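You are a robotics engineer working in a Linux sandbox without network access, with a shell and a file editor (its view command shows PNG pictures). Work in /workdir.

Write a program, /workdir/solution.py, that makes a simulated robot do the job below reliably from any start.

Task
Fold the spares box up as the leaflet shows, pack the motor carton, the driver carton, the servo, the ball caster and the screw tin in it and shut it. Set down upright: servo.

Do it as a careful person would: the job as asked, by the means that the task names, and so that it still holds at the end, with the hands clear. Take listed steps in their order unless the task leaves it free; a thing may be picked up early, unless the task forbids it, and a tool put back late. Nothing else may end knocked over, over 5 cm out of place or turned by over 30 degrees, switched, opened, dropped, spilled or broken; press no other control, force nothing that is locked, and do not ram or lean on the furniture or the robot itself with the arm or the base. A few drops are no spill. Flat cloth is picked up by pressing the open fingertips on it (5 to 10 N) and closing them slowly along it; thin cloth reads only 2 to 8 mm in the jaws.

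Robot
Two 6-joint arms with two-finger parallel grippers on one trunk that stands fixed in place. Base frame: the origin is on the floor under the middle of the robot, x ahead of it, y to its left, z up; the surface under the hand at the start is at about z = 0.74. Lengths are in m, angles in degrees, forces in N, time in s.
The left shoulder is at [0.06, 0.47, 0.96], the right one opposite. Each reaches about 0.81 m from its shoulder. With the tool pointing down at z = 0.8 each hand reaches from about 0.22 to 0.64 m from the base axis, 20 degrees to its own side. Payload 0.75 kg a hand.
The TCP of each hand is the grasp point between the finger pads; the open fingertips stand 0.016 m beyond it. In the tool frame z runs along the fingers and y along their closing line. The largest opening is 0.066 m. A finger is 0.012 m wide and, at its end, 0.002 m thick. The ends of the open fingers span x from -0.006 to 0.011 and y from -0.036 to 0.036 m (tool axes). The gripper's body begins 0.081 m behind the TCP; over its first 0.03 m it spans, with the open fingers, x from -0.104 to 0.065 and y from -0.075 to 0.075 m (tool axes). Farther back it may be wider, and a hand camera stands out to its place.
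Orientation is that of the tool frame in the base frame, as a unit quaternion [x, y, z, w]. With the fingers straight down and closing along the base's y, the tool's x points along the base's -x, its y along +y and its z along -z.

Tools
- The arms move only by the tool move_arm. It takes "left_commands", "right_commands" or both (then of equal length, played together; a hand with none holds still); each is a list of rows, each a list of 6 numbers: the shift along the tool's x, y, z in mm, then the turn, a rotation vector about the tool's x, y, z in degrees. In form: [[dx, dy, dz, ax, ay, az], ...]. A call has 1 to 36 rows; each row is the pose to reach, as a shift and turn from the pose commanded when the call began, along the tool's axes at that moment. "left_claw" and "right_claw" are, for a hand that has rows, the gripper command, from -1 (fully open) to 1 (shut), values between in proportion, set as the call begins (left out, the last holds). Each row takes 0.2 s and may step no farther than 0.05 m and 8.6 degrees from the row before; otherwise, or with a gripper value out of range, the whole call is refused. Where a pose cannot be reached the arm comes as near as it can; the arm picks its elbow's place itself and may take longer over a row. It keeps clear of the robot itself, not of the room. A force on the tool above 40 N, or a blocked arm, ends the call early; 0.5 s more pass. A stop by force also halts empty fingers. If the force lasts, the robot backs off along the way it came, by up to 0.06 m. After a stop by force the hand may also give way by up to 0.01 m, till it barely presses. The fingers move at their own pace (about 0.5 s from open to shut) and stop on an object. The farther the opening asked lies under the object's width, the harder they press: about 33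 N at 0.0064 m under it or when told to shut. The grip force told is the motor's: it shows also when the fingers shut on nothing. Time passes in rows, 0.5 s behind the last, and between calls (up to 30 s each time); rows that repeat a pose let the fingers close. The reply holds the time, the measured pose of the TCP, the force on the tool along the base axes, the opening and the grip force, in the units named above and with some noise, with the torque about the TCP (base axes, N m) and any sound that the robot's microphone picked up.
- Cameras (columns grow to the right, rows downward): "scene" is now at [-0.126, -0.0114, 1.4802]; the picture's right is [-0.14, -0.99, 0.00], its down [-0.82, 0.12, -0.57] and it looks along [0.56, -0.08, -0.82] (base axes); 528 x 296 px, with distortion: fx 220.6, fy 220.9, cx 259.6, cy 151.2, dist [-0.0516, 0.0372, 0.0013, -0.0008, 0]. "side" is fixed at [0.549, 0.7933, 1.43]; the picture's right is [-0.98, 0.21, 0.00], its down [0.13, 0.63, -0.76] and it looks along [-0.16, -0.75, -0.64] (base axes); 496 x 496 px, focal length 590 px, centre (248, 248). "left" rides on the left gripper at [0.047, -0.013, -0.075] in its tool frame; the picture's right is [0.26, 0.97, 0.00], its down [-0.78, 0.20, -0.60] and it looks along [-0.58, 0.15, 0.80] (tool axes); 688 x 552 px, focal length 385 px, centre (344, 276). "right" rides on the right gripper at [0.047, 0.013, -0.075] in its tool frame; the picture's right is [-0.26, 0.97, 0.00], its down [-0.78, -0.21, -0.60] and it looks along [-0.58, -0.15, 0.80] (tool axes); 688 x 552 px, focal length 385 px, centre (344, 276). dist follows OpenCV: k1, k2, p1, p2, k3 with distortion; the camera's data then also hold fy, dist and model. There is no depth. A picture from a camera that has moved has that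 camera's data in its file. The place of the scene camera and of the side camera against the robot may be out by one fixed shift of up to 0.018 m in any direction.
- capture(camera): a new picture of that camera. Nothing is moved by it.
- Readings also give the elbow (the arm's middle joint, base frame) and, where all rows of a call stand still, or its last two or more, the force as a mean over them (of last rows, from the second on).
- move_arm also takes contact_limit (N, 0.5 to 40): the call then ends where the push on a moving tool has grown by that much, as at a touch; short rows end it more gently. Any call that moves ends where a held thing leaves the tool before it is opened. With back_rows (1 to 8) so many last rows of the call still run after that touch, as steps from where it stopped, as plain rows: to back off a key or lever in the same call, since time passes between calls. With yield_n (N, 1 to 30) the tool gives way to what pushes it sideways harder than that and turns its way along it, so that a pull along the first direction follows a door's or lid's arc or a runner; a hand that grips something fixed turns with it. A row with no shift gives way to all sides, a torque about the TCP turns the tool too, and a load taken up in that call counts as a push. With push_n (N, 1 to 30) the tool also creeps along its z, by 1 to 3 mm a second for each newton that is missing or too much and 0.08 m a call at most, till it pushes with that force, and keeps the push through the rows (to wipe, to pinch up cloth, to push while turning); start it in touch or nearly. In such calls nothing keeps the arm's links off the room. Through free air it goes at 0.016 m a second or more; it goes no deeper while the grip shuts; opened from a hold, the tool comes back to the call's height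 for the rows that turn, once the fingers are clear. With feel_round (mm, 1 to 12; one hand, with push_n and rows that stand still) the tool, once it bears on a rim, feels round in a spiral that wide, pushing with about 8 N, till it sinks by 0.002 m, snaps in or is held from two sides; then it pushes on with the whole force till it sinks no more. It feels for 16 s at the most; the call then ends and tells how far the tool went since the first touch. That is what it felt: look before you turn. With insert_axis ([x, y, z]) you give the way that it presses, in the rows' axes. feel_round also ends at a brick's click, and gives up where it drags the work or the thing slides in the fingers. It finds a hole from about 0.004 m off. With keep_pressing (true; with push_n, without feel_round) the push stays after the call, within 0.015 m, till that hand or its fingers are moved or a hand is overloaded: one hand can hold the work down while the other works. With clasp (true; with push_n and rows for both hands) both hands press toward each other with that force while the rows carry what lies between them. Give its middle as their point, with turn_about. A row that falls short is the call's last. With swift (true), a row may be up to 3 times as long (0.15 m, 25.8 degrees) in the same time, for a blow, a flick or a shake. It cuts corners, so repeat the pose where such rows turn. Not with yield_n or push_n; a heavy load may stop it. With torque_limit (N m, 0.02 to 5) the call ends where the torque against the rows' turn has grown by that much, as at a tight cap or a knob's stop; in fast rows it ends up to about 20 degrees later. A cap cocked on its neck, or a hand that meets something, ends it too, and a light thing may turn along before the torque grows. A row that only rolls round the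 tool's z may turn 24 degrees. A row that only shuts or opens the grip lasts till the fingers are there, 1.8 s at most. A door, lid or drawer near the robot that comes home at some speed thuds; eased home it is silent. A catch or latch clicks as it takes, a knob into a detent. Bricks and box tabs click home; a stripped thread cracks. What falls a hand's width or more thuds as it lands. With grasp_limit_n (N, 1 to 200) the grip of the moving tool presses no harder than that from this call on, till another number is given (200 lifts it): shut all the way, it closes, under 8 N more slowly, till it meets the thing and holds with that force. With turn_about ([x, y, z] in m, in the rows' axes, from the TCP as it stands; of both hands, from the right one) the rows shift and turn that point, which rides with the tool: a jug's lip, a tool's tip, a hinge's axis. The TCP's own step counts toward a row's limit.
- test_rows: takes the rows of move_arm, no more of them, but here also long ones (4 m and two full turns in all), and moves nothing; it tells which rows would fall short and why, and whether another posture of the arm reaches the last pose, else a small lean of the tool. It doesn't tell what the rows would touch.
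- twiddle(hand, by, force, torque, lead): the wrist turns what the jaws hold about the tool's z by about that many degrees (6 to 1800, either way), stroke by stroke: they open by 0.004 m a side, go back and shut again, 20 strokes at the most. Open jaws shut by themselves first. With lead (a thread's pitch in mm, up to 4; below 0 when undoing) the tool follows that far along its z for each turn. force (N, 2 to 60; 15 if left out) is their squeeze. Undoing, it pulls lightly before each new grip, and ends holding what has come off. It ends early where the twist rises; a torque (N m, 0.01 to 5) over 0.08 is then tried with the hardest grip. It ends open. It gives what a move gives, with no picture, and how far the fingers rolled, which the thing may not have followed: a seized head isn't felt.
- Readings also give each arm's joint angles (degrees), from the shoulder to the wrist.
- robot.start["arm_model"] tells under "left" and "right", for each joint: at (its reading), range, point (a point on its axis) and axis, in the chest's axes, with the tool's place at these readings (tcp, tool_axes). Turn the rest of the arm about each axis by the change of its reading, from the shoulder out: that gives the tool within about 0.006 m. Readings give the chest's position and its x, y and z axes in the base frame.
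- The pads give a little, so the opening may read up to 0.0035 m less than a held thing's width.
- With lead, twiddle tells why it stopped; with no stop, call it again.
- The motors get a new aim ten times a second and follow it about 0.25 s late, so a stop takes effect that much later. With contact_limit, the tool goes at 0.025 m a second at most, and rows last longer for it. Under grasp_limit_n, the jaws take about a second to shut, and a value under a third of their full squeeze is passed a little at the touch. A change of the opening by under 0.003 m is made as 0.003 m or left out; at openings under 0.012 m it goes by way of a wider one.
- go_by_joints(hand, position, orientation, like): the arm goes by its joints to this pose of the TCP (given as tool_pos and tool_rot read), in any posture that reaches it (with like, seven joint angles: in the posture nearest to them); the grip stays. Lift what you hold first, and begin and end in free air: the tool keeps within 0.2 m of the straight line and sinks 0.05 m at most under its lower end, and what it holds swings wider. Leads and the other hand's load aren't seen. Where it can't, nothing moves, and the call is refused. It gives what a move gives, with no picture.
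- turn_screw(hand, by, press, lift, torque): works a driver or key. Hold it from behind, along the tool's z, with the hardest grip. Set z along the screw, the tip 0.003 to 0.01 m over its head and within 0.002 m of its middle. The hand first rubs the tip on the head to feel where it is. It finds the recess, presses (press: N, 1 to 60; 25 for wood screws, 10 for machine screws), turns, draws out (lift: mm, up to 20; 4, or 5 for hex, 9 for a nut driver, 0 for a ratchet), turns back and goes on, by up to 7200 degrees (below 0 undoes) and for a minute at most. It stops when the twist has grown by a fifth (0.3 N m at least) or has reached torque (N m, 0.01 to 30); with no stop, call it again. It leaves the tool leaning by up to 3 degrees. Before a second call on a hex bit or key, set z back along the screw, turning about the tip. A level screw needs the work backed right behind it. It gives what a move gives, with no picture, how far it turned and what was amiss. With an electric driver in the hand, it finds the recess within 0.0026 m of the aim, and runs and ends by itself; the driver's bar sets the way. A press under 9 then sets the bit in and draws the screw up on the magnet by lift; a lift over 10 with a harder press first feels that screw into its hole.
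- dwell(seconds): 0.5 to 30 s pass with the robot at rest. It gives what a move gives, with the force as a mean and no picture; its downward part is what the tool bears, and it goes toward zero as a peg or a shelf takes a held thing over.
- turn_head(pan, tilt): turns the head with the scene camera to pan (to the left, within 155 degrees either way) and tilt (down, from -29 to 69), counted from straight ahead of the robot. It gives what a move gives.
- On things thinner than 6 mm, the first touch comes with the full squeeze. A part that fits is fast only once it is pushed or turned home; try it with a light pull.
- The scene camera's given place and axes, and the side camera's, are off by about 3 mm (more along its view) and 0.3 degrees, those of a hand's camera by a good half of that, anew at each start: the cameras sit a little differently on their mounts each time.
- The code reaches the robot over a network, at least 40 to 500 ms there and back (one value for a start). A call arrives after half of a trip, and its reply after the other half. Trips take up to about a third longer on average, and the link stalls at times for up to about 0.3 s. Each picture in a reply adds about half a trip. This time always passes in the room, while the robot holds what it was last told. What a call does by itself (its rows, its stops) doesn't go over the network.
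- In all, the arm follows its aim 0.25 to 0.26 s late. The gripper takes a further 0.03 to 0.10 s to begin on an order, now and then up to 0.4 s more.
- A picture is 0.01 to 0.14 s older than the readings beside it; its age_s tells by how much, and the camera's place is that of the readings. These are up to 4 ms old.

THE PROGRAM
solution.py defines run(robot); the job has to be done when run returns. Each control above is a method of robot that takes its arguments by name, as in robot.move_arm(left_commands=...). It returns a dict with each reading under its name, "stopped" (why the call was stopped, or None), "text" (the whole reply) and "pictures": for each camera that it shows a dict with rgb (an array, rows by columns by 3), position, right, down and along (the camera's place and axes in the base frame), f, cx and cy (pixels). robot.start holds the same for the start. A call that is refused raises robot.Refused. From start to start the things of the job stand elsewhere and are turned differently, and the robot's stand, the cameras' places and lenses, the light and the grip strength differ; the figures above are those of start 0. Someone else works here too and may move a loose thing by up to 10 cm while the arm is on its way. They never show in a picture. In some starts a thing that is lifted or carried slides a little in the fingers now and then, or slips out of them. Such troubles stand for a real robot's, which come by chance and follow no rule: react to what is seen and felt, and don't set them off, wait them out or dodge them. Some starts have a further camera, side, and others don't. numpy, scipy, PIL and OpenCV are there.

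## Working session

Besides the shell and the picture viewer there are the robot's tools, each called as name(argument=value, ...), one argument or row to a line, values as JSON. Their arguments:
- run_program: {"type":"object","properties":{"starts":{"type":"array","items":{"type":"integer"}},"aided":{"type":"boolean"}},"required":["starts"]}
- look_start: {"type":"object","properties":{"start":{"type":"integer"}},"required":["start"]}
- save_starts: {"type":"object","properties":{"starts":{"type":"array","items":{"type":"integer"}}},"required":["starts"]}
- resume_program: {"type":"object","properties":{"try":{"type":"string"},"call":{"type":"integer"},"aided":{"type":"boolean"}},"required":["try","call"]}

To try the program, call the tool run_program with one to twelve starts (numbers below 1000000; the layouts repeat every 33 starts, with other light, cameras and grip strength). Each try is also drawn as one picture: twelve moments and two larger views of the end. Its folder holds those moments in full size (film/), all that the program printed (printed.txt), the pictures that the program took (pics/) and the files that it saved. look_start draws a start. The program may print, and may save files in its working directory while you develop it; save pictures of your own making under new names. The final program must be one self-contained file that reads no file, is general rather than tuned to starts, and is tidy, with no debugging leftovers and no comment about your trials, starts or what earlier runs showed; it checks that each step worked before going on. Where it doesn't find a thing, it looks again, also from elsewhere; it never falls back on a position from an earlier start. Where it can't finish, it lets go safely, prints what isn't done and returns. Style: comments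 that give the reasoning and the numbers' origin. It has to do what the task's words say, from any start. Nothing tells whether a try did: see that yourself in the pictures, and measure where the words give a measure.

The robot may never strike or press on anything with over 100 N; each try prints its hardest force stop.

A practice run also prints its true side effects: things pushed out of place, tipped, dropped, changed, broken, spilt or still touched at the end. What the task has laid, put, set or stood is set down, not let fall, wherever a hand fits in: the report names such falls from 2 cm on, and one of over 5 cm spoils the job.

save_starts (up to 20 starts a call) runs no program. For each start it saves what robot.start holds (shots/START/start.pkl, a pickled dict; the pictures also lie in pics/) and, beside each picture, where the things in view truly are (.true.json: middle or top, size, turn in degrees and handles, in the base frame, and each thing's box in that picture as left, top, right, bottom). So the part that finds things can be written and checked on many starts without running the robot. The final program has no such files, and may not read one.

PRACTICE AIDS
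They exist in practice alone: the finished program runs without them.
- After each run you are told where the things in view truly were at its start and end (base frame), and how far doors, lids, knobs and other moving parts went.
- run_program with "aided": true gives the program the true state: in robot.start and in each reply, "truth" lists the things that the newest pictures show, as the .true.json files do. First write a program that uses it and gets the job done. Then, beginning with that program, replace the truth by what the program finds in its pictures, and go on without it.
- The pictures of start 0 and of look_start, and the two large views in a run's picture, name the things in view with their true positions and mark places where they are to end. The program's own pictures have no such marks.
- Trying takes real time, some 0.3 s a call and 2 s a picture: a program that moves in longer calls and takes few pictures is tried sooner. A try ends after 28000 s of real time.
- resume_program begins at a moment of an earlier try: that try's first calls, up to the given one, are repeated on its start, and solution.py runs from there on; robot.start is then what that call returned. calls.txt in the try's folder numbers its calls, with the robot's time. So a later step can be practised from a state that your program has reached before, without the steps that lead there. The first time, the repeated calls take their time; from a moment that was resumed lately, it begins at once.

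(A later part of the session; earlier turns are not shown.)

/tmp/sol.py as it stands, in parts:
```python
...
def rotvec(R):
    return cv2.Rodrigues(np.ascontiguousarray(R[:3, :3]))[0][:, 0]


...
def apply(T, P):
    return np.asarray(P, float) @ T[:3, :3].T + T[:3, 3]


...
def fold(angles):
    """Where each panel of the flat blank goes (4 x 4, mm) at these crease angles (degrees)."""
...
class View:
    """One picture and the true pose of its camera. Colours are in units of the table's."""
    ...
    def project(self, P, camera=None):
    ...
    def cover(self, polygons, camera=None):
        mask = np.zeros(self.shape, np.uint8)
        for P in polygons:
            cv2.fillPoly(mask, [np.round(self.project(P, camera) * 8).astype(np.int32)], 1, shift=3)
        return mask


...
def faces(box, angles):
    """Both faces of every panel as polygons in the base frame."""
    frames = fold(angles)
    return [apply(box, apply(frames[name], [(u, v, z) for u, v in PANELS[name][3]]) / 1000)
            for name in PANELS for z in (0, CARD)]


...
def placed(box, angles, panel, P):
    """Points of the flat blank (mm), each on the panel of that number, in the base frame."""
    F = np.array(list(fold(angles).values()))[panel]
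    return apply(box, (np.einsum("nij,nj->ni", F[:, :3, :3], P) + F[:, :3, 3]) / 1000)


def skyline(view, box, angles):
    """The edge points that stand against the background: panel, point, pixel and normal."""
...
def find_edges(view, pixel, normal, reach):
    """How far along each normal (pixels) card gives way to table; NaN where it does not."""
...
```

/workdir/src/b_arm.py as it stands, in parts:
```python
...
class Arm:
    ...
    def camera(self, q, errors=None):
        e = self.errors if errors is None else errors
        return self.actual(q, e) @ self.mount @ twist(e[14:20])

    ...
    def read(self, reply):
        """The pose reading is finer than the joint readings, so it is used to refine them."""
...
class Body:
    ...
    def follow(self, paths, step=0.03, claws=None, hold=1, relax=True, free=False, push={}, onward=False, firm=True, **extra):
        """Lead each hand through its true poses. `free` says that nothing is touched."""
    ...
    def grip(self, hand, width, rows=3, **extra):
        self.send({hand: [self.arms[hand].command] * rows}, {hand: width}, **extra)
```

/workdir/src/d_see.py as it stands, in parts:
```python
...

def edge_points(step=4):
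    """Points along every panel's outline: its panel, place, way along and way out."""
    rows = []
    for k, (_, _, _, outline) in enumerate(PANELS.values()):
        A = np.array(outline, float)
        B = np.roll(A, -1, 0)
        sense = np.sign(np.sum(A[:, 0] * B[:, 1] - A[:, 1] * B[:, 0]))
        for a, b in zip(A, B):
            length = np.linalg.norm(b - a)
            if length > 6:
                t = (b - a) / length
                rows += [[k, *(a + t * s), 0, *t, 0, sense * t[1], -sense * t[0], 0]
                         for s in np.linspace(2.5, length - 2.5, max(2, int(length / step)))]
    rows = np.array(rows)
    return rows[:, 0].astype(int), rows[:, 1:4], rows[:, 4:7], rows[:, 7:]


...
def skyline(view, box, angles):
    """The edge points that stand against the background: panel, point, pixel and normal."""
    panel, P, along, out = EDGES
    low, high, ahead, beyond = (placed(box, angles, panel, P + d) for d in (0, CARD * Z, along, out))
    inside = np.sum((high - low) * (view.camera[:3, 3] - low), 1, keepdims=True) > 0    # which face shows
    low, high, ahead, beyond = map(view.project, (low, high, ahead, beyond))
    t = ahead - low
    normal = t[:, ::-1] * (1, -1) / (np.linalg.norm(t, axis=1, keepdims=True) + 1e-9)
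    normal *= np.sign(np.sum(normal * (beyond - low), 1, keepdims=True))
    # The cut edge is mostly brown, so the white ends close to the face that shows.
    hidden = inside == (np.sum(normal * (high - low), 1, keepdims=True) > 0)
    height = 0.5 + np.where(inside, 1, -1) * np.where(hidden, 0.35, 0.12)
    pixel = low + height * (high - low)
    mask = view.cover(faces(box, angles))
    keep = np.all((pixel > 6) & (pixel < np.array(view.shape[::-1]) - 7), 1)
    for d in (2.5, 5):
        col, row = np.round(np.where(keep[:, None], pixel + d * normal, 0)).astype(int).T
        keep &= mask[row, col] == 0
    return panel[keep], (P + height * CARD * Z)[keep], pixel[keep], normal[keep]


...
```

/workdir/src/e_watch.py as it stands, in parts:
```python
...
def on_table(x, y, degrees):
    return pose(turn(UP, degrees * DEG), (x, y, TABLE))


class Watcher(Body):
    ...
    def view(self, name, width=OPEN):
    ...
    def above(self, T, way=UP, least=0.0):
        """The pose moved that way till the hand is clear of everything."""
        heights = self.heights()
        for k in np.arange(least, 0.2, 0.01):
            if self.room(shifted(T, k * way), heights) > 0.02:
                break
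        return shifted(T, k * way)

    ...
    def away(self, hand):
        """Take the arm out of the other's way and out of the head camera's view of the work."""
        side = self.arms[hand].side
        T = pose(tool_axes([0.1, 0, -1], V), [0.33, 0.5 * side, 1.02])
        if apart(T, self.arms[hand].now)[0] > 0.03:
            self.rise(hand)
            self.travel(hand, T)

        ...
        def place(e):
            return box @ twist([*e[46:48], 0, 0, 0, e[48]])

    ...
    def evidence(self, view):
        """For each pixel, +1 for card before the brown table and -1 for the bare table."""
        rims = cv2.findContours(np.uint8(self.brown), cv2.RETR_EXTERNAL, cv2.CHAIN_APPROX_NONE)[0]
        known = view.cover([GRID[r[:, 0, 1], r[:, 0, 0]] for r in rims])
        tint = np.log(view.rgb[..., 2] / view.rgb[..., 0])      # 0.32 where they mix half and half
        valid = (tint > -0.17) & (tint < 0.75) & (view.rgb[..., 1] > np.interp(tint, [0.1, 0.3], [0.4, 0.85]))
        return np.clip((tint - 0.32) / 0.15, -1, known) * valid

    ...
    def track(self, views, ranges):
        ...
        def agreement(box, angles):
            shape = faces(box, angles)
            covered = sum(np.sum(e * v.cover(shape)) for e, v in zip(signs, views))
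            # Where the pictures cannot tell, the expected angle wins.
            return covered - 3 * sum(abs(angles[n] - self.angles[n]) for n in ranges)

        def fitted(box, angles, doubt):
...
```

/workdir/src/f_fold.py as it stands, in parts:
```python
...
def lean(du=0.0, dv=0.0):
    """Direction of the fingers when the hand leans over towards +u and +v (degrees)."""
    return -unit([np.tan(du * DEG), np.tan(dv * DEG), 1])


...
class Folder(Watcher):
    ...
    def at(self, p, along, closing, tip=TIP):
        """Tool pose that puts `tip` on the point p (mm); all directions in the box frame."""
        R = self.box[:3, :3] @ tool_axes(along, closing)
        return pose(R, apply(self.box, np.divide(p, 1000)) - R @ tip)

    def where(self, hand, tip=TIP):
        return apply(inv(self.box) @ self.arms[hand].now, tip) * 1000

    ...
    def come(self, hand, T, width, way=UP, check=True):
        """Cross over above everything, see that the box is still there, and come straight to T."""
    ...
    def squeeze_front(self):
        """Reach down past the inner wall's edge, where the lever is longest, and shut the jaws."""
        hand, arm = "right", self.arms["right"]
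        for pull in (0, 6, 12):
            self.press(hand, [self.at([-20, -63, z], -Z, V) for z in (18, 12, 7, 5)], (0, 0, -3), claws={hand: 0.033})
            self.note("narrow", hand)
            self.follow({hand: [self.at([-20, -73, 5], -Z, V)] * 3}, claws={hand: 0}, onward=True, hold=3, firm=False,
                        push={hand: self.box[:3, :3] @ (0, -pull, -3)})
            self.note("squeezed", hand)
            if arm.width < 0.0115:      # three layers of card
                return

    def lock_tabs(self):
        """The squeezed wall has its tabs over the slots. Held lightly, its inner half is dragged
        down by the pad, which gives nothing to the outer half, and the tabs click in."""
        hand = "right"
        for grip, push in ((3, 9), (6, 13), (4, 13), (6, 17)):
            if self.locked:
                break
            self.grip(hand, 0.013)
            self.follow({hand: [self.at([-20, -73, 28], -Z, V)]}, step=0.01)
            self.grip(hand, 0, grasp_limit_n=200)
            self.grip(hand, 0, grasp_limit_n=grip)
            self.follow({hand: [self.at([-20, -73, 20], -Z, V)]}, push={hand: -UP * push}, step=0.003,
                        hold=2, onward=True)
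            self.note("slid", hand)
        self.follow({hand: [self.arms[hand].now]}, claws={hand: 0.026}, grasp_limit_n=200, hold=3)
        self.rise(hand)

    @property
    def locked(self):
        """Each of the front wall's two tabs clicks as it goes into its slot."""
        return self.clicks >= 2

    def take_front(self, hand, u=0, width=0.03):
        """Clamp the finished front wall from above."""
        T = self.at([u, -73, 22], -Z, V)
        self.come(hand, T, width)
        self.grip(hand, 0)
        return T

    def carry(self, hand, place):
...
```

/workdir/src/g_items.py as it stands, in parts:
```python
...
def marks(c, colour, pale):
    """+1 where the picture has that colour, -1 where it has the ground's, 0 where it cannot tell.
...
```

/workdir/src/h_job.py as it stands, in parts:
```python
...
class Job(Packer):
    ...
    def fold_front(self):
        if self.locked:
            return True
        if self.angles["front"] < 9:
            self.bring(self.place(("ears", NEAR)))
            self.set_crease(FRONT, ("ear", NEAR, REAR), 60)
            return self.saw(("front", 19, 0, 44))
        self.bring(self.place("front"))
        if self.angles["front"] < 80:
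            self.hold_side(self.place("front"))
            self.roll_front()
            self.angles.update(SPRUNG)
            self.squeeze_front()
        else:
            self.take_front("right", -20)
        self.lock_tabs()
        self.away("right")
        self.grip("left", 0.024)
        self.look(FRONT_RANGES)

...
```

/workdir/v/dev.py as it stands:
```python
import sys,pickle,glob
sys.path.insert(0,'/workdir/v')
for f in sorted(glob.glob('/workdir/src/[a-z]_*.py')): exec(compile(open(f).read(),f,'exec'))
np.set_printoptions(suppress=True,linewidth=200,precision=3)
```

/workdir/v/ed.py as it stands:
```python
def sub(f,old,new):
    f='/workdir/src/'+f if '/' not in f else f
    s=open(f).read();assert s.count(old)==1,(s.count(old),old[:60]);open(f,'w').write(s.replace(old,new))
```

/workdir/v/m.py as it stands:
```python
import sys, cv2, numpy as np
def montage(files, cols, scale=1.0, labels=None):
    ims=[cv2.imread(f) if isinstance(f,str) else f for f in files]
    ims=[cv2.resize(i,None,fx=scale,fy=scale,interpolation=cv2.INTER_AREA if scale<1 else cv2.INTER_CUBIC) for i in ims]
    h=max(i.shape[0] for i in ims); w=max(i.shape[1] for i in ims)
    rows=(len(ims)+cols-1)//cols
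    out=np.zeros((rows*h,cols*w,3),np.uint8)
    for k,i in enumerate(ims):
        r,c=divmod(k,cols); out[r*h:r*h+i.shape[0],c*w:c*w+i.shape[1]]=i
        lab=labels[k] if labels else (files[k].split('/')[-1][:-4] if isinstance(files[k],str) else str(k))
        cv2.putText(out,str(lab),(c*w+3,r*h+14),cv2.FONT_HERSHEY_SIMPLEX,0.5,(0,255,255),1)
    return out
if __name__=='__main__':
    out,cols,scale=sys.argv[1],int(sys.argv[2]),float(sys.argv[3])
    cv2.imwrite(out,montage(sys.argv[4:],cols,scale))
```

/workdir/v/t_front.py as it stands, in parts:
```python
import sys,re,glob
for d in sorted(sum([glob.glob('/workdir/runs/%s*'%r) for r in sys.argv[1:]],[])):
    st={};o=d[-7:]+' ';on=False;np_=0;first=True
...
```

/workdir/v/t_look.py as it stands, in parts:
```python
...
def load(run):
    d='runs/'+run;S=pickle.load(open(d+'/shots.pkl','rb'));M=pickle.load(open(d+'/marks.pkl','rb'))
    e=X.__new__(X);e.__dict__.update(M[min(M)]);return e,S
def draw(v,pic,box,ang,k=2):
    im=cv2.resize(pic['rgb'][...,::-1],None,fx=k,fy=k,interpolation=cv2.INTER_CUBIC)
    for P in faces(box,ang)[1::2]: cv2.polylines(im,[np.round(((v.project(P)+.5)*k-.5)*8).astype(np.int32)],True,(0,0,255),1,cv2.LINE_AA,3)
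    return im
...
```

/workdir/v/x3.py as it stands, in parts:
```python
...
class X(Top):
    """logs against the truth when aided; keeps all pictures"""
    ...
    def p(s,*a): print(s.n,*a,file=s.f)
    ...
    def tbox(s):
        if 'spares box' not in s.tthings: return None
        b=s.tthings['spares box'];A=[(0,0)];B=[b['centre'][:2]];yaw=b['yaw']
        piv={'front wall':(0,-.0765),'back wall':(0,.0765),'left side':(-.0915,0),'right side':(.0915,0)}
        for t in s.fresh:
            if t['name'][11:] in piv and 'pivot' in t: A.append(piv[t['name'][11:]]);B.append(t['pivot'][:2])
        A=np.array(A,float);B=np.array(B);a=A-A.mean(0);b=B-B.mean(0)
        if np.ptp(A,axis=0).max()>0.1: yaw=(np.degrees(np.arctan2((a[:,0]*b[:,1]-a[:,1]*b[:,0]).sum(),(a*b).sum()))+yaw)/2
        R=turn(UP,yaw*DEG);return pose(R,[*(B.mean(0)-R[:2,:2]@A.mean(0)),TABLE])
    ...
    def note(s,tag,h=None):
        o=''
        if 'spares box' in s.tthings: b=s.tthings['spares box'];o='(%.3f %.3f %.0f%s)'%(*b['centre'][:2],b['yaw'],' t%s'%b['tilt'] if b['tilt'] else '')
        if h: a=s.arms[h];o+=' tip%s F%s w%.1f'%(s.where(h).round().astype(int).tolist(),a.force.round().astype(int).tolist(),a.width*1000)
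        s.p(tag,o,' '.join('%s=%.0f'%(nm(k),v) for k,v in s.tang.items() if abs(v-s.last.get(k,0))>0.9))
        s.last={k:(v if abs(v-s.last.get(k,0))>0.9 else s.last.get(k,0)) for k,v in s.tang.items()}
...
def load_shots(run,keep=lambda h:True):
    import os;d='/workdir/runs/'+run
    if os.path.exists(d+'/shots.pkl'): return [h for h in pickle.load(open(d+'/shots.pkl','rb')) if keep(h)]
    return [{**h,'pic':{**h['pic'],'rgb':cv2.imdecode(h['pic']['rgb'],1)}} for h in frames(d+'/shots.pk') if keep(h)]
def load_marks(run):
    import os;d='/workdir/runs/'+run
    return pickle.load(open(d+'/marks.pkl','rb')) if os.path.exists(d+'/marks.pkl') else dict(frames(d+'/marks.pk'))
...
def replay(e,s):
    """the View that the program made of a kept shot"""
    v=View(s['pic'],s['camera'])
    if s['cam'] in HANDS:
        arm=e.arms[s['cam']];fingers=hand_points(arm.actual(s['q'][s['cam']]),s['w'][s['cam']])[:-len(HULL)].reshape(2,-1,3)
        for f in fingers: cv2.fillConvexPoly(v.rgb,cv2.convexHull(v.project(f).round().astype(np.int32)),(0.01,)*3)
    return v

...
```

```bash
cd /workdir; cat > v/e.py <<'E'
from ed import sub
import re
s=open('/workdir/src/f_fold.py').read()
a=s.index('    def lock_tabs(self):');b=s.index('    @property\n    def locked')
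s=s[:a]+'''    def lock_tabs(self):
        """The squeezed wall has its tabs over the slots. Rolling the hand inwards shears it: the
        inner pad takes the inner half down, and the tabs click in at about 10 degrees."""
        hand, arm = "right", self.arms["right"]
        # The arm is nearly stretched, so the wrist stays where it is and the box slides instead.
        poses = [self.at([-20, -73 - WRIST * 1000 * a * DEG, 10], lean(0, a), V) for a in range(0, 17, 4)]
        if self.where(hand)[2] < 7:     # on the floor, the inner finger could not sink
            self.grip(hand, 0.013)
            self.follow({hand: poses[:1]})
            self.grip(hand, 0)
        self.grip("left", 0.024)
        self.away("left")
        for _ in range(3):
            self.grip(hand, 0, grasp_limit_n=200)
            self.follow({hand: poses}, step=0.008, push={hand: -UP * 4}, firm=False, onward=True, hold=2)
            self.note("slid", hand)
            self.grip(hand, 0, grasp_limit_n=5)
            self.follow({hand: poses[::-1]}, step=0.015, push={hand: -UP * 2}, firm=False, onward=True)
            if self.locked:
                break

    def leave_front(self):
        """A wall that springs open between the pads would be lifted along, so they open wide."""
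        self.follow({"right": [self.arms["right"].now]}, claws={"right": OPEN}, grasp_limit_n=200, hold=4)
        self.away("right")

'''+s[b:]
open('/workdir/src/f_fold.py','w').write(s)
sub('f_fold.py','''            if arm.width < 0.0115:      # three layers of card
                return
''','''            if arm.width < 0.0115:      # three layers of card
                return True
        return False
''')
sub('f_fold.py','''    def take_front(self, hand, u=0, width=0.03):
        """Clamp the finished front wall from above."""
        T = self.at([u, -73, 22], -Z, V)
        self.come(hand, T, width)
        self.grip(hand, 0)
        return T
''','''    def take_front(self, hand, u=0, height=22):
        """Clamp the standing front wall from above. True if it is as thin as it should be."""
        self.come(hand, self.at([u, -73, height], -Z, V), 0.03)
        self.grip(hand, 0)
        return 0.006 < self.arms[hand].width < 0.0115
''')
sub('h_job.py','''            self.squeeze_front()
        else:
            self.take_front("right", -20)
        self.lock_tabs()
        self.away("right")
        self.grip("left", 0.024)
''','''            squeezed = self.squeeze_front()
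        else:
            squeezed = self.take_front("right", -20, 10)
        if squeezed:
            self.lock_tabs()
        self.leave_front()
        self.grip("left", 0.024)
''')
E
cd v; python e.py; cat t_look.py; grep -h "wing over" -A1 ../runs/06[23]_*/log.txt | grep look | cut -c1-40 | tr '\n' ' '
```

```text
"""replay looks: python v/t_look.py RUN n1 n2 ... (n = call number of the look's scene picture); no n: all, no picture"""
from x3 import *
from m import montage
def load(run):
    d='runs/'+run;S=pickle.load(open(d+'/shots.pkl','rb'));M=pickle.load(open(d+'/marks.pkl','rb'))
    e=X.__new__(X);e.__dict__.update(M[min(M)]);return e,S
def draw(v,pic,box,ang,k=2):
    im=cv2.resize(pic['rgb'][...,::-1],None,fx=k,fy=k,interpolation=cv2.INTER_CUBIC)
    for P in faces(box,ang)[1::2]: cv2.polylines(im,[np.round(((v.project(P)+.5)*k-.5)*8).astype(np.int32)],True,(0,0,255),1,cv2.LINE_AA,3)
    return im
if __name__=='__main__':
    e,S=load(sys.argv[1]);ns=list(map(int,sys.argv[2:]));ims=[]
    for i,s in enumerate(S):
        if 'ranges' not in s or (ns and s['n'] not in ns): continue
        ss=([S[i-1]] if s['hand'] else [])+[s]
        V_=[View(x['pic'],x['camera'].copy(),*([(0.0005,0.02*DEG)] if x['cam']=='scene' else [])) for x in ss]
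        e.box,e.angles=s['box'],dict(s['angles']);t=time.time();B,A=e.track(V_,s['ranges'])
        d=inv(s['gauge']@s['tbox'])@B
        print(s['n'],'err(%.1f %.1f %.1f)'%(*d[:2,3]*1000,rotvec(d)[2]/DEG),' '.join('%s=%.0f>%.0f/%.0f'%(nm(k),s['angles'][k],v,s['ang'].get(k,-99)) for k,v in A.items() if k in s['ranges'] or abs(v-s['ang'].get(k,v))>2.5),'t%.1f'%(time.time()-t))
        if ns:
            for v,x in zip(V_,ss):
                if x['cam']=='scene':
                    im=draw(v,x['pic'],B,A,4);c=(v.project(apply(B,[0,.05,0]))*4).astype(int);ims.append(im[max(c[1]-276,0):c[1]+276,max(c[0]-344,0):c[0]+344])
                else: ims.append(draw(v,x['pic'],B,A,1))
    if ns: cv2.imwrite('pics/t.png',montage(ims,2,1))
545 look err(0.1 1.5 0.5) rim=82/79 back 571 look err(-0.1 -1.9 0.7) fW=87/87 (0. 531 look err(9.3 -0.3 0.8) rim=82/79 inn 558 look err(1.3 -3.3 -0.4) rim=82/79 in 582 look err(1.0 -2.6 -0.4) rim=82/79 in 515 look err(-0.3 2.5 -0.7) lid=2/-1 fla 539 look err(0.9 -1.8 -0.4) lid=2/-1 fla 516 look err(1.1 0.8 0.3) back=34/37 lid 542 look err(1.0 -2.7 0.0) flap=0/-5 fW= 551 look err(0.5 3.1 0.1) nW=87/87 (0.38 574 look err(0.9 -2.2 -0.6) lid=5/3 flap 627 look err(-0.9 1.9 0.3) rim=82/78 inn 651 look err(-0.6 -2.4 -0.4) rim=82/79 i 485 look err(10.1 -0.1 0.9) rim=82/79 in 508 look err(-0.8 -4.1 0.8) rim=82/79 in 603 look err(-1.0 0.3 -0.2) back=33/36 l 629 look err(-0.3 -2.9 0.0) lid=7/3 fW=8 552 look err(-0.2 2.8 0.8) rim=82/78 inn 575 look err(0.6 -3.0 0.1) rim=82/77 inn 561 look err(9.3 -0.1 0.2) rim=82/77 inn 585 look err(0.8 -4.1 0.2) rim=82/77 inn 656 look err(10.5 0.4 -0.5) rim=82/77 in 682 look err(-0.2 -3.8 -0.3) rim=82/77 i 485 look err(-0.5 0.9 -0.2) rim=82/79 in 511 look err(-0.5 -1.8 -0.5) rim=82/79 i 526 look err(10.9 2.0 0.1) back=34/37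 li 552 look err(-0.2 -4.4 -0.3) lid=3/0 fla 603 look err(8.2 1.8 1.0) rim=82/78 inne 633 look err(0.1 -4.8 0.4) rim=82/77 inn 587 look err(6.1 0.6 -0.4) back=30/36 li 611 look err(0.4 -2.1 -0.1) lid=9/4 fW=8 564 look err(-0.2 0.7 0.2) rim=82/78 inn 590 look err(-0.2 -3.1 -0.1) rim=82/78 i 564 look err(3.7 2.5 0.6) rim=82/78 inne 590 look err(0.1 -0.7 0.1) rim=82/79 inn 553 look err(0.7 1.1 0.4) rim=82/78 inne 579 look err(0.0 -2.1 -0.3) rim=82/78 in 523 look err(9.4 0.4 0.6) lid=2/-1 nW=87 549 look err(0.5 -3.1 -0.4) lid=2/-0 fW= 571 look err(1.2 -2.5 -0.2) lid=2/-0 fW= 585 look err(-0.1 2.0 0.0) rim=82/79 inn 610 look err(-0.5 -2.3 -0.7) rim=82/79 i 
```

```bash
cd /workdir; python - <<'E'
s=open('v/t_look.py').read()
s=s.replace("d='runs/'+run;S=pickle.load(open(d+'/shots.pkl','rb'));M=pickle.load(open(d+'/marks.pkl','rb'))","S=load_shots(run);M=load_marks(run)").replace("V_=[View(x['pic'],x['camera'].copy(),*([(0.0005,0.02*DEG)] if x['cam']=='scene' else [])) for x in ss]","V_=[replay(e,x) for x in ss];V_[-1].spread=np.repeat((0.0005,0.02*DEG),3)")
open('v/t_look.py','w').write(s)
E
python v/t_look.py 063_start132 656
```

```text
656 err(10.5 0.4 -0.5) rim=82>82/77 inner=97>97/102 back=33>33/37 lid=4>4/-0 flap=0>0/-4 nW=87>87/86 t2.4
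```

View /workdir/pics/t.png

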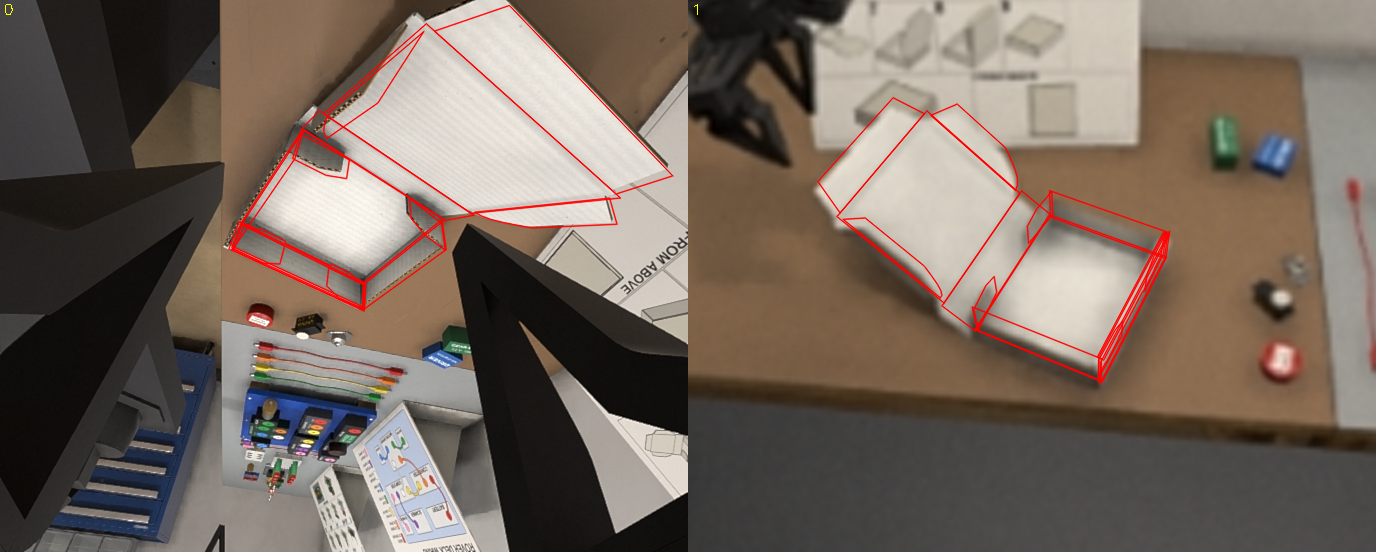

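```bash
cd /workdir; cat > v/t_look2.py <<'E'
from t_look import *
import dev
def trace(run,n):
    e,S=load(run)
    i=[k for k,s in enumerate(S) if s['n']==n][0];s=S[i];ss=[S[i-1],s]
    V_=[replay(e,x) for x in ss];V_[-1].spread=np.repeat((0.0005,0.02*DEG),3)
    true=s['gauge']@s['tbox'];e.box=on_table(*e.place(('wing',NEAR)));e.angles=dict(s['angles'])
    signs=[e.evidence(v) for v in V_]
    def err(B): d=inv(true)@B;return '(%.1f %.1f %.1f)'%(*d[:2,3]*1000,rotvec(d)[2]/DEG)
    def agree(B,A): return [int(np.sum(g*v.cover(faces(B,A)))) for g,v in zip(signs,V_)]
    f0=dev.fit
    def f(views,box,angles,*a):
        r=f0(views,box,angles,*a);print('  fit',err(box),'->',err(r[0]),r[2],agree(r[0],r[1]),'back%.0f lid%.0f'%(r[1]['back'],r[1]['lid']));return r
    dev.fit=f;e.track(V_,s['ranges']);dev.fit=f0
    print('true',agree(true,{**s['angles'],**s['ang']}))
    ims=[]
    for v,g in zip(V_,signs):
        im=cv2.cvtColor(np.uint8(127+120*g),cv2.COLOR_GRAY2BGR);k=1 if v is V_[0] else 4
        im=draw(v,{'rgb':im},true,{**s['angles'],**s['ang']},k)
        if k>1: c=(v.project(apply(true,[0,.05,0]))*4).astype(int);im=im[max(c[1]-276,0):c[1]+276,max(c[0]-344,0):c[0]+344]
        ims.append(im)
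    cv2.imwrite('pics/t.png',montage(ims,2,1))
trace(sys.argv[1],int(sys.argv[2]))
E
python v/t_look2.py 063_start185 523; python v/t_look2.py 063_start132 656
```

```text
  fit (-0.3 0.6 -0.1) -> (8.3 0.5 0.5) 473 [37844, 1108] back32 lid2
  fit (8.3 0.5 0.5) -> (9.2 -0.3 0.6) 468 [37935, 1110] back32 lid2
  fit (1.1 -3.1 -0.1) -> (8.5 0.4 0.6) 448 [37784, 1118] back32 lid2
  fit (8.5 0.4 0.6) -> (9.2 -0.4 0.7) 469 [37825, 1110] back32 lid2
  fit (9.2 -0.3 0.6) -> (9.4 0.4 0.6) 439 [37732, 1124] back32 lid2
true [36902, 1062]
  fit (-1.4 -1.1 -0.7) -> (9.0 0.2 -0.5) 395 [24531, 1783] back33 lid4
  fit (9.0 0.2 -0.5) -> (10.4 -0.2 -0.3) 408 [24623, 1765] back33 lid4
  fit (2.4 0.2 -0.7) -> (9.6 0.3 -0.5) 396 [24519, 1767] back33 lid4
  fit (9.6 0.3 -0.5) -> (10.4 -0.1 -0.3) 407 [24623, 1765] back33 lid4
  fit (10.4 -0.2 -0.3) -> (10.5 0.4 -0.5) 395 [24151, 1772] back33 lid4
true [22469, 1731]
```

View /workdir/pics/t.png

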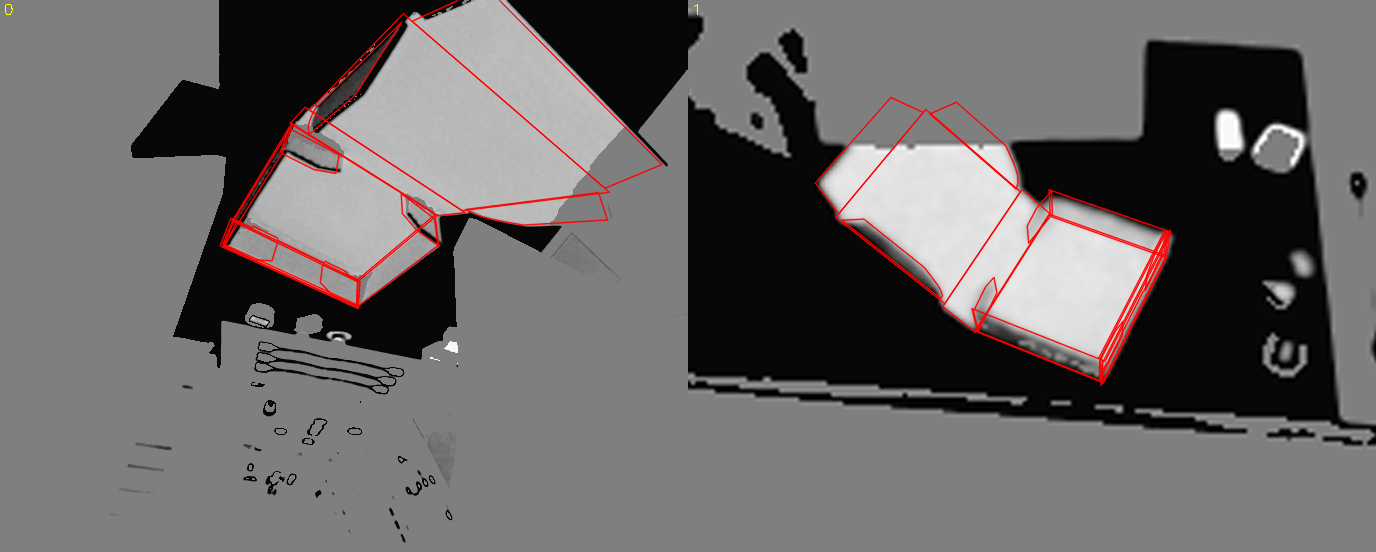

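```bash
cd /workdir; cat > v/t_bias.py <<'E'
from t_look import *
import glob,collections
names=list(PANELS);acc=collections.defaultdict(list)
for d in sorted(glob.glob('runs/063_*'))[1:]:
    run=d[5:];M=load_marks(run);e=X.__new__(X);e.__dict__.update(M[min(M)])
    S=load_shots(run,lambda h:h['cam']!='right' and 'camera' in h and h['n']>min(M))
    for i,s in enumerate(S):
        if 'ranges' not in s or not s['hand']: continue
        true=s['gauge']@s['tbox'];A={**s['angles'],**s['ang']}
        if A['lid']>30: continue
        for x in (S[i-1],s):
            v=replay(e,x);panel,P,pix,nor=skyline(v,true,A)
            if not len(P): continue
            F=np.array(list(fold(A).values()))[panel];n=F[:,:3,2]@true[:3,:3].T;W=placed(true,A,panel,P)
            inside=np.sum(n*(v.camera[:3,3]-W),1)>0;nz=np.where(inside,n[:,2],-n[:,2])
            mm=np.linalg.norm(v.camera[:3,3]-W,axis=1)/v.focal[0]*1000
            miss=find_edges(v,pix,nor,np.clip(12/mm,3,50))*mm
            for k in range(len(P)): acc[x['cam'],bool(inside[k]),int(np.digitize(nz[k],[-0.5,0.3,0.8]))].append(miss[k]);acc[x['cam'],nm(names[panel[k]]) if panel[k] else 'floor',bool(inside[k])].append(miss[k])
for k in sorted(acc,key=str):
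    m=np.array(acc[k]);f=m[np.isfinite(m)]
    if len(f)>150: print(k,len(m),'found%.2f'%(len(f)/len(m)),np.percentile(f,[10,25,50,75,90]).round(1))
E
python v/t_bias.py
```

```text
('left', 'back', True) 2678 found0.95 [-2.6 -1.1 -0.4  0.2  0.9]
('left', 'fBE', False) 1266 found0.96 [-0.3 -0.   0.4  0.8  1.2]
('left', 'fBE', True) 2384 found0.98 [-1.2 -0.7 -0.2  0.5  1. ]
('left', 'fFE', True) 3414 found1.00 [-1.9 -1.2 -0.2  0.6  1.2]
('left', 'fS', True) 10585 found0.97 [-1.7 -1.2 -0.5  0.2  0.9]
('left', 'fW', True) 8431 found0.97 [-1.4 -0.5  0.6  1.5  2.3]
('left', 'flap', False) 1189 found0.96 [-0.3  0.3  0.9  1.5  1.9]
('left', 'flap', True) 381 found0.80 [-1.3 -0.5  0.9  1.6  3.2]
('left', 'floor', True) 439 found0.61 [-7.9 -7.5 -6.8 -6.3 -0. ]
('left', 'front', True) 3763 found0.95 [0.3 1.2 1.6 1.9 2.4]
('left', 'inner', True) 10795 found0.99 [-1.1 -0.4  0.1  0.5  1. ]
('left', 'lid', True) 1164 found0.82 [-4.  -0.9  1.1  2.3  3.9]
('left', 'nBE', False) 888 found0.52 [0.1 0.7 1.4 1.9 2.3]
('left', 'nBE', True) 1844 found0.74 [-2.  -1.4 -0.7 -0.   0.6]
('left', 'nFE', True) 3311 found0.84 [-2.4 -1.6 -0.8 -0.   0.8]
('left', 'nS', False) 429 found0.75 [-9.1 -8.6 -7.9 -7.3 -5.1]
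('left', 'nS', True) 8606 found0.77 [-1.9 -1.3 -0.7 -0.1  0.6]
('left', 'nW', False) 284 found0.75 [-10.6  -7.6  -1.7   1.3   1.7]
('left', 'nW', True) 3970 found0.68 [-2.4 -1.6 -0.6  0.2  1.1]
('left', 'rim', False) 3133 found0.98 [-0.1  0.2  0.4  0.8  1.2]
('left', False, 1) 4056 found0.83 [-6.4 -0.1  0.6  1.3  1.8]
('left', False, 3) 3133 found0.98 [-0.1  0.2  0.4  0.8  1.2]
('left', True, 1) 22054 found0.91 [-2.1 -1.4 -0.6  0.7  1.6]
('left', True, 2) 2589 found0.90 [-1.7 -1.1 -0.5  0.3  1.1]
('left', True, 3) 37192 found0.91 [-1.4 -0.6  0.1  0.7  1.5]
('scene', 'back', True) 3237 found0.86 [-12.8  -1.    0.1   0.8   1.7]
('scene', 'fBE', True) 3257 found1.00 [-1.7 -1.2 -0.4  0.4  0.9]
('scene', 'fFE', False) 558 found1.00 [-2.9 -1.4  3.   4.6  5.3]
('scene', 'fFE', True) 4337 found1.00 [-1.5 -0.8  0.2  1.4  6.7]
('scene', 'fS', True) 11317 found0.98 [-1.4 -1.  -0.2  0.5  1.3]
('scene', 'fW', True) 9860 found0.97 [-1.2 -0.3  0.5  1.2  1.9]
('scene', 'flap', True) 13898 found0.97 [-1.7 -1.  -0.4  0.3  1.1]
('scene', 'floor', True) 10547 found0.71 [-12.8 -12.1 -11.4   0.9   6.8]
('scene', 'front', False) 1052 found0.89 [-6.7 -5.7 -0.5  0.7  1.6]
('scene', 'front', True) 5042 found0.89 [-12.5  -7.8   1.8   3.    3.8]
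('scene', 'inner', False) 505 found0.97 [ 9.3  9.9 10.4 10.7 11.2]
('scene', 'inner', True) 11627 found1.00 [-1.1 -0.4  0.4  1.   1.5]
('scene', 'lid', True) 4494 found0.91 [-2.8 -1.   0.7  2.6  5.1]
('scene', 'nBE', False) 1095 found0.73 [-12.3 -11.8 -10.8  -9.    9.4]
('scene', 'nBE', True) 764 found0.96 [-1.6 -1.  -0.5  0.2  0.7]
('scene', 'nFE', False) 2080 found0.91 [-12.  -11.4 -10.4  -5.9   3.3]
('scene', 'nFE', True) 2059 found0.85 [-1.4 -0.5  0.6  5.3  6.7]
('scene', 'nS', False) 8893 found0.61 [-13.4 -13.  -12.4 -11.9  -3.7]
('scene', 'nS', True) 1998 found1.00 [-1.3 -0.7 -0.1  0.4  1. ]
('scene', 'nW', False) 1600 found0.80 [-11.3  -3.7  -0.7   0.5   1.1]
('scene', 'nW', True) 8279 found0.90 [-1.8 -1.  -0.   0.8  1.7]
('scene', 'rim', False) 2911 found1.00 [1.1 1.6 2.2 3.  3.5]
('scene', 'rim', True) 385 found1.00 [-8.3 -7.3 -5.5  0.9  1.6]
('scene', False, 1) 15704 found0.72 [-13.2 -12.4 -11.2  -1.4   3.6]
('scene', False, 3) 2911 found1.00 [1.1 1.6 2.2 3.  3.5]
('scene', True, 1) 17769 found0.92 [-1.9 -1.3 -0.3  2.4  5.9]
('scene', True, 2) 3677 found0.91 [-1.5 -0.8  0.2  0.9  1.6]
('scene', True, 3) 69655 found0.93 [-8.8 -0.9  0.   0.8  1.8]
```

```bash
cd /workdir; cat > v/t_track.py <<'E'
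"""replay all looks of runs; python v/t_track.py TAG RUNPREFIX.. -> /tmp/track_TAG.pkl ; python v/t_track.py - TAG.. prints"""
from t_look import *
import glob,collections,multiprocessing as mp
cv2.setNumThreads(1)
def one(d):
    run=d[5:];M=load_marks(run);e=X.__new__(X);e.__dict__.update(M[min(M)]);out=[]
    S=load_shots(run,lambda h:h['cam']!='right' and 'camera' in h and h['n']>min(M))
    for i,s in enumerate(S):
        if 'ranges' not in s or not s['hand'] or s['tbox'] is None or s['things']['spares box']['tilt']: continue
        V_=[replay(e,x) for x in (S[i-1],s)];V_[-1].spread=np.repeat((0.0005,0.02*DEG),3)
        e.box,e.angles=s['box'],dict(s['angles']);B,A=e.track(V_,s['ranges']);E=inv(s['gauge']@s['tbox'])@B
        stage=sum(k<s['n'] for k in M)-1
        out.append((run,s['n'],stage,np.r_[E[:2,3]*1000,rotvec(E)[2]/DEG],{k:A[k]-s['ang'][k] for k in s['ranges'] if k in s['ang']}))
    return out
if __name__=='__main__':
    if sys.argv[1]!='-':
        ds=sorted(sum([glob.glob('runs/%s*'%r) for r in sys.argv[2:]],[]))
        with mp.Pool(2) as p: R=sum(p.map(one,ds,1),[])
        pickle.dump(R,open('/tmp/track_%s.pkl'%sys.argv[1],'wb'))
    else:
        Rs=[pickle.load(open('/tmp/track_%s.pkl'%t,'rb')) for t in sys.argv[2:]]
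        for st in range(11):
            print(st,' | '.join((lambda E:'%d u%.1f/%.1f v%.1f/%.1f/%.1f a%.1f'%(len(E),E[:,0].mean(),abs(E[:,0]).max(),E[:,1].mean(),E[:,1].min(),E[:,1].max(),abs(E[:,2]).max()) if len(E) else '')(np.array([r[3] for r in R if r[2]==st])) for R in Rs))
        for k in CREASES:
            print(nm(k),' | '.join((lambda E:'%d %s'%(len(E),np.percentile(E,[0,10,50,90,100]).round().astype(int)) if len(E) else '')(np.array([r[4][k] for r in R if k in r[4]])) for R in Rs))
E
time python v/t_track.py base 063_start13[35-9] 063_start140 063_start18 062_start12[4579] 062_start151 2>&1 | tail -3
```

```text
real	4m8.157s
user	8m6.928s
sys	0m0.932s
```

```bash
cd /workdir; cp src/d_see.py /tmp/d_see.bak; cp src/e_watch.py /tmp/e_watch.bak; cat > v/e.py <<'E'
from ed import sub
sub('d_see.py','''def edge_points(step=4):''','''def shaded(view, shape):
    """Mask of the outer faces that the lamp does not reach; they may take the table's colour."""
    eye = view.camera[:3, 3]
    return view.cover([P for P, Q in zip(shape[::2], shape[1::2])
                       if (Q - P)[0] @ (eye - P[0]) < 0 and (Q - P)[0, 2] > -0.001]) > 0


def edge_points(step=4):''')
sub('d_see.py','''    mask = view.cover(faces(box, angles))
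    keep = np.all((pixel > 6) & (pixel < np.array(view.shape[::-1]) - 7), 1)
    for d in (2.5, 5):
''','''    shape = faces(box, angles)
    card, dim = view.cover(shape), shaded(view, shape)
    keep = np.all((pixel > 6) & (pixel < np.array(view.shape[::-1]) - 7), 1)
    for d, mask in ((2.5, card), (5, card), (-1.5, dim)):
''')
sub('e_watch.py','''            covered = sum(np.sum(e * v.cover(shape)) for e, v in zip(signs, views))
''','''            covered = sum(np.sum(e[(v.cover(shape) > 0) & ~(shaded(v, shape) & (e < 0))]) for e, v in zip(signs, views))
''')
E
cd v; python e.py; cd ..; time python v/t_track.py sh 063_start13[35-9] 063_start140 063_start18 062_start12[4579] 062_start151 2>&1 | tail -3; python v/t_track.py - base sh
```

```text
0 88 u0.6/3.6 v-0.1/-1.3/0.7 a1.1 | 88 u0.4/2.5 v-0.1/-1.3/0.7 a1.1
1 71 u1.0/3.0 v-0.2/-1.5/0.5 a1.1 | 71 u0.0/2.3 v-0.1/-1.5/0.6 a1.0
2 28 u0.2/1.6 v0.3/-1.1/1.3 a0.9 | 28 u-0.7/2.3 v0.2/-1.1/1.0 a1.0
3 28 u-0.2/2.3 v0.6/-0.3/1.2 a0.7 | 28 u-0.8/3.1 v0.4/-0.5/1.1 a0.8
4 42 u0.1/2.1 v-0.7/-3.1/0.8 a1.0 | 42 u-0.1/2.1 v-0.9/-3.5/0.5 a1.1
5 14 u0.3/1.7 v-3.5/-4.4/-2.5 a1.0 | 14 u0.4/1.7 v-2.7/-3.7/-1.7 a1.0
6 14 u4.1/10.9 v1.4/-0.3/3.1 a1.0 | 14 u0.6/1.7 v-1.4/-2.6/-0.5 a1.1
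7 16 u0.3/1.3 v-2.7/-4.8/-0.7 a0.8 | 16 u0.6/1.4 v-1.4/-3.1/0.0 a0.9
8 14 u0.4/1.9 v-1.9/-2.9/-1.2 a0.8 | 14 u0.6/1.6 v-2.6/-3.4/-1.9 a0.8
9 35 u0.3/3.0 v-2.7/-3.9/-1.0 a0.8 | 35 u0.7/2.7 v-1.9/-3.1/0.2 a1.0
10 14 u0.2/3.6 v-1.1/-3.5/1.5 a0.9 | 14 u-1.6/6.1 v1.2/-2.6/4.5 a1.7
front 28 [0 1 1 2 2] | 28 [0 1 1 2 2]
rim 14 [-1  0  1  2  2] | 14 [-1  0  1  2  2]
inner 14 [-2 -2 -1  0  1] | 14 [-2 -2 -1  0  1]
back 42 [-5 -3 -2  3  3] | 42 [-42  -4  -2   3   3]
lid 28 [-4 -3 -1  3  6] | 28 [-76 -70  -1   3   4]
flap  | 
nS 57 [-1  0  1  2  3] | 57 [-1  0  1  2  3]
nFE 14 [0 0 1 2 2] | 14 [0 0 1 2 2]
nBE 72 [-15  -1   0   1  13] | 72 [-15  -1   0   1  12]
nW 14 [0 0 1 1 2] | 14 [ 0  1 15 19 19]
fS 57 [-1  0  1  3  4] | 57 [-1  0  1  3  4]
fFE 14 [0 1 1 2 2] | 14 [0 1 1 2 2]
fBE 71 [-2 -1 -1  0  2] | 71 [-2 -1 -1  0  3]
fW 16 [-1  0  0 12 14] | 16 [-1  0  0 13 14]
real	3m52.660s
user	7m38.798s
sys	0m0.663s
```

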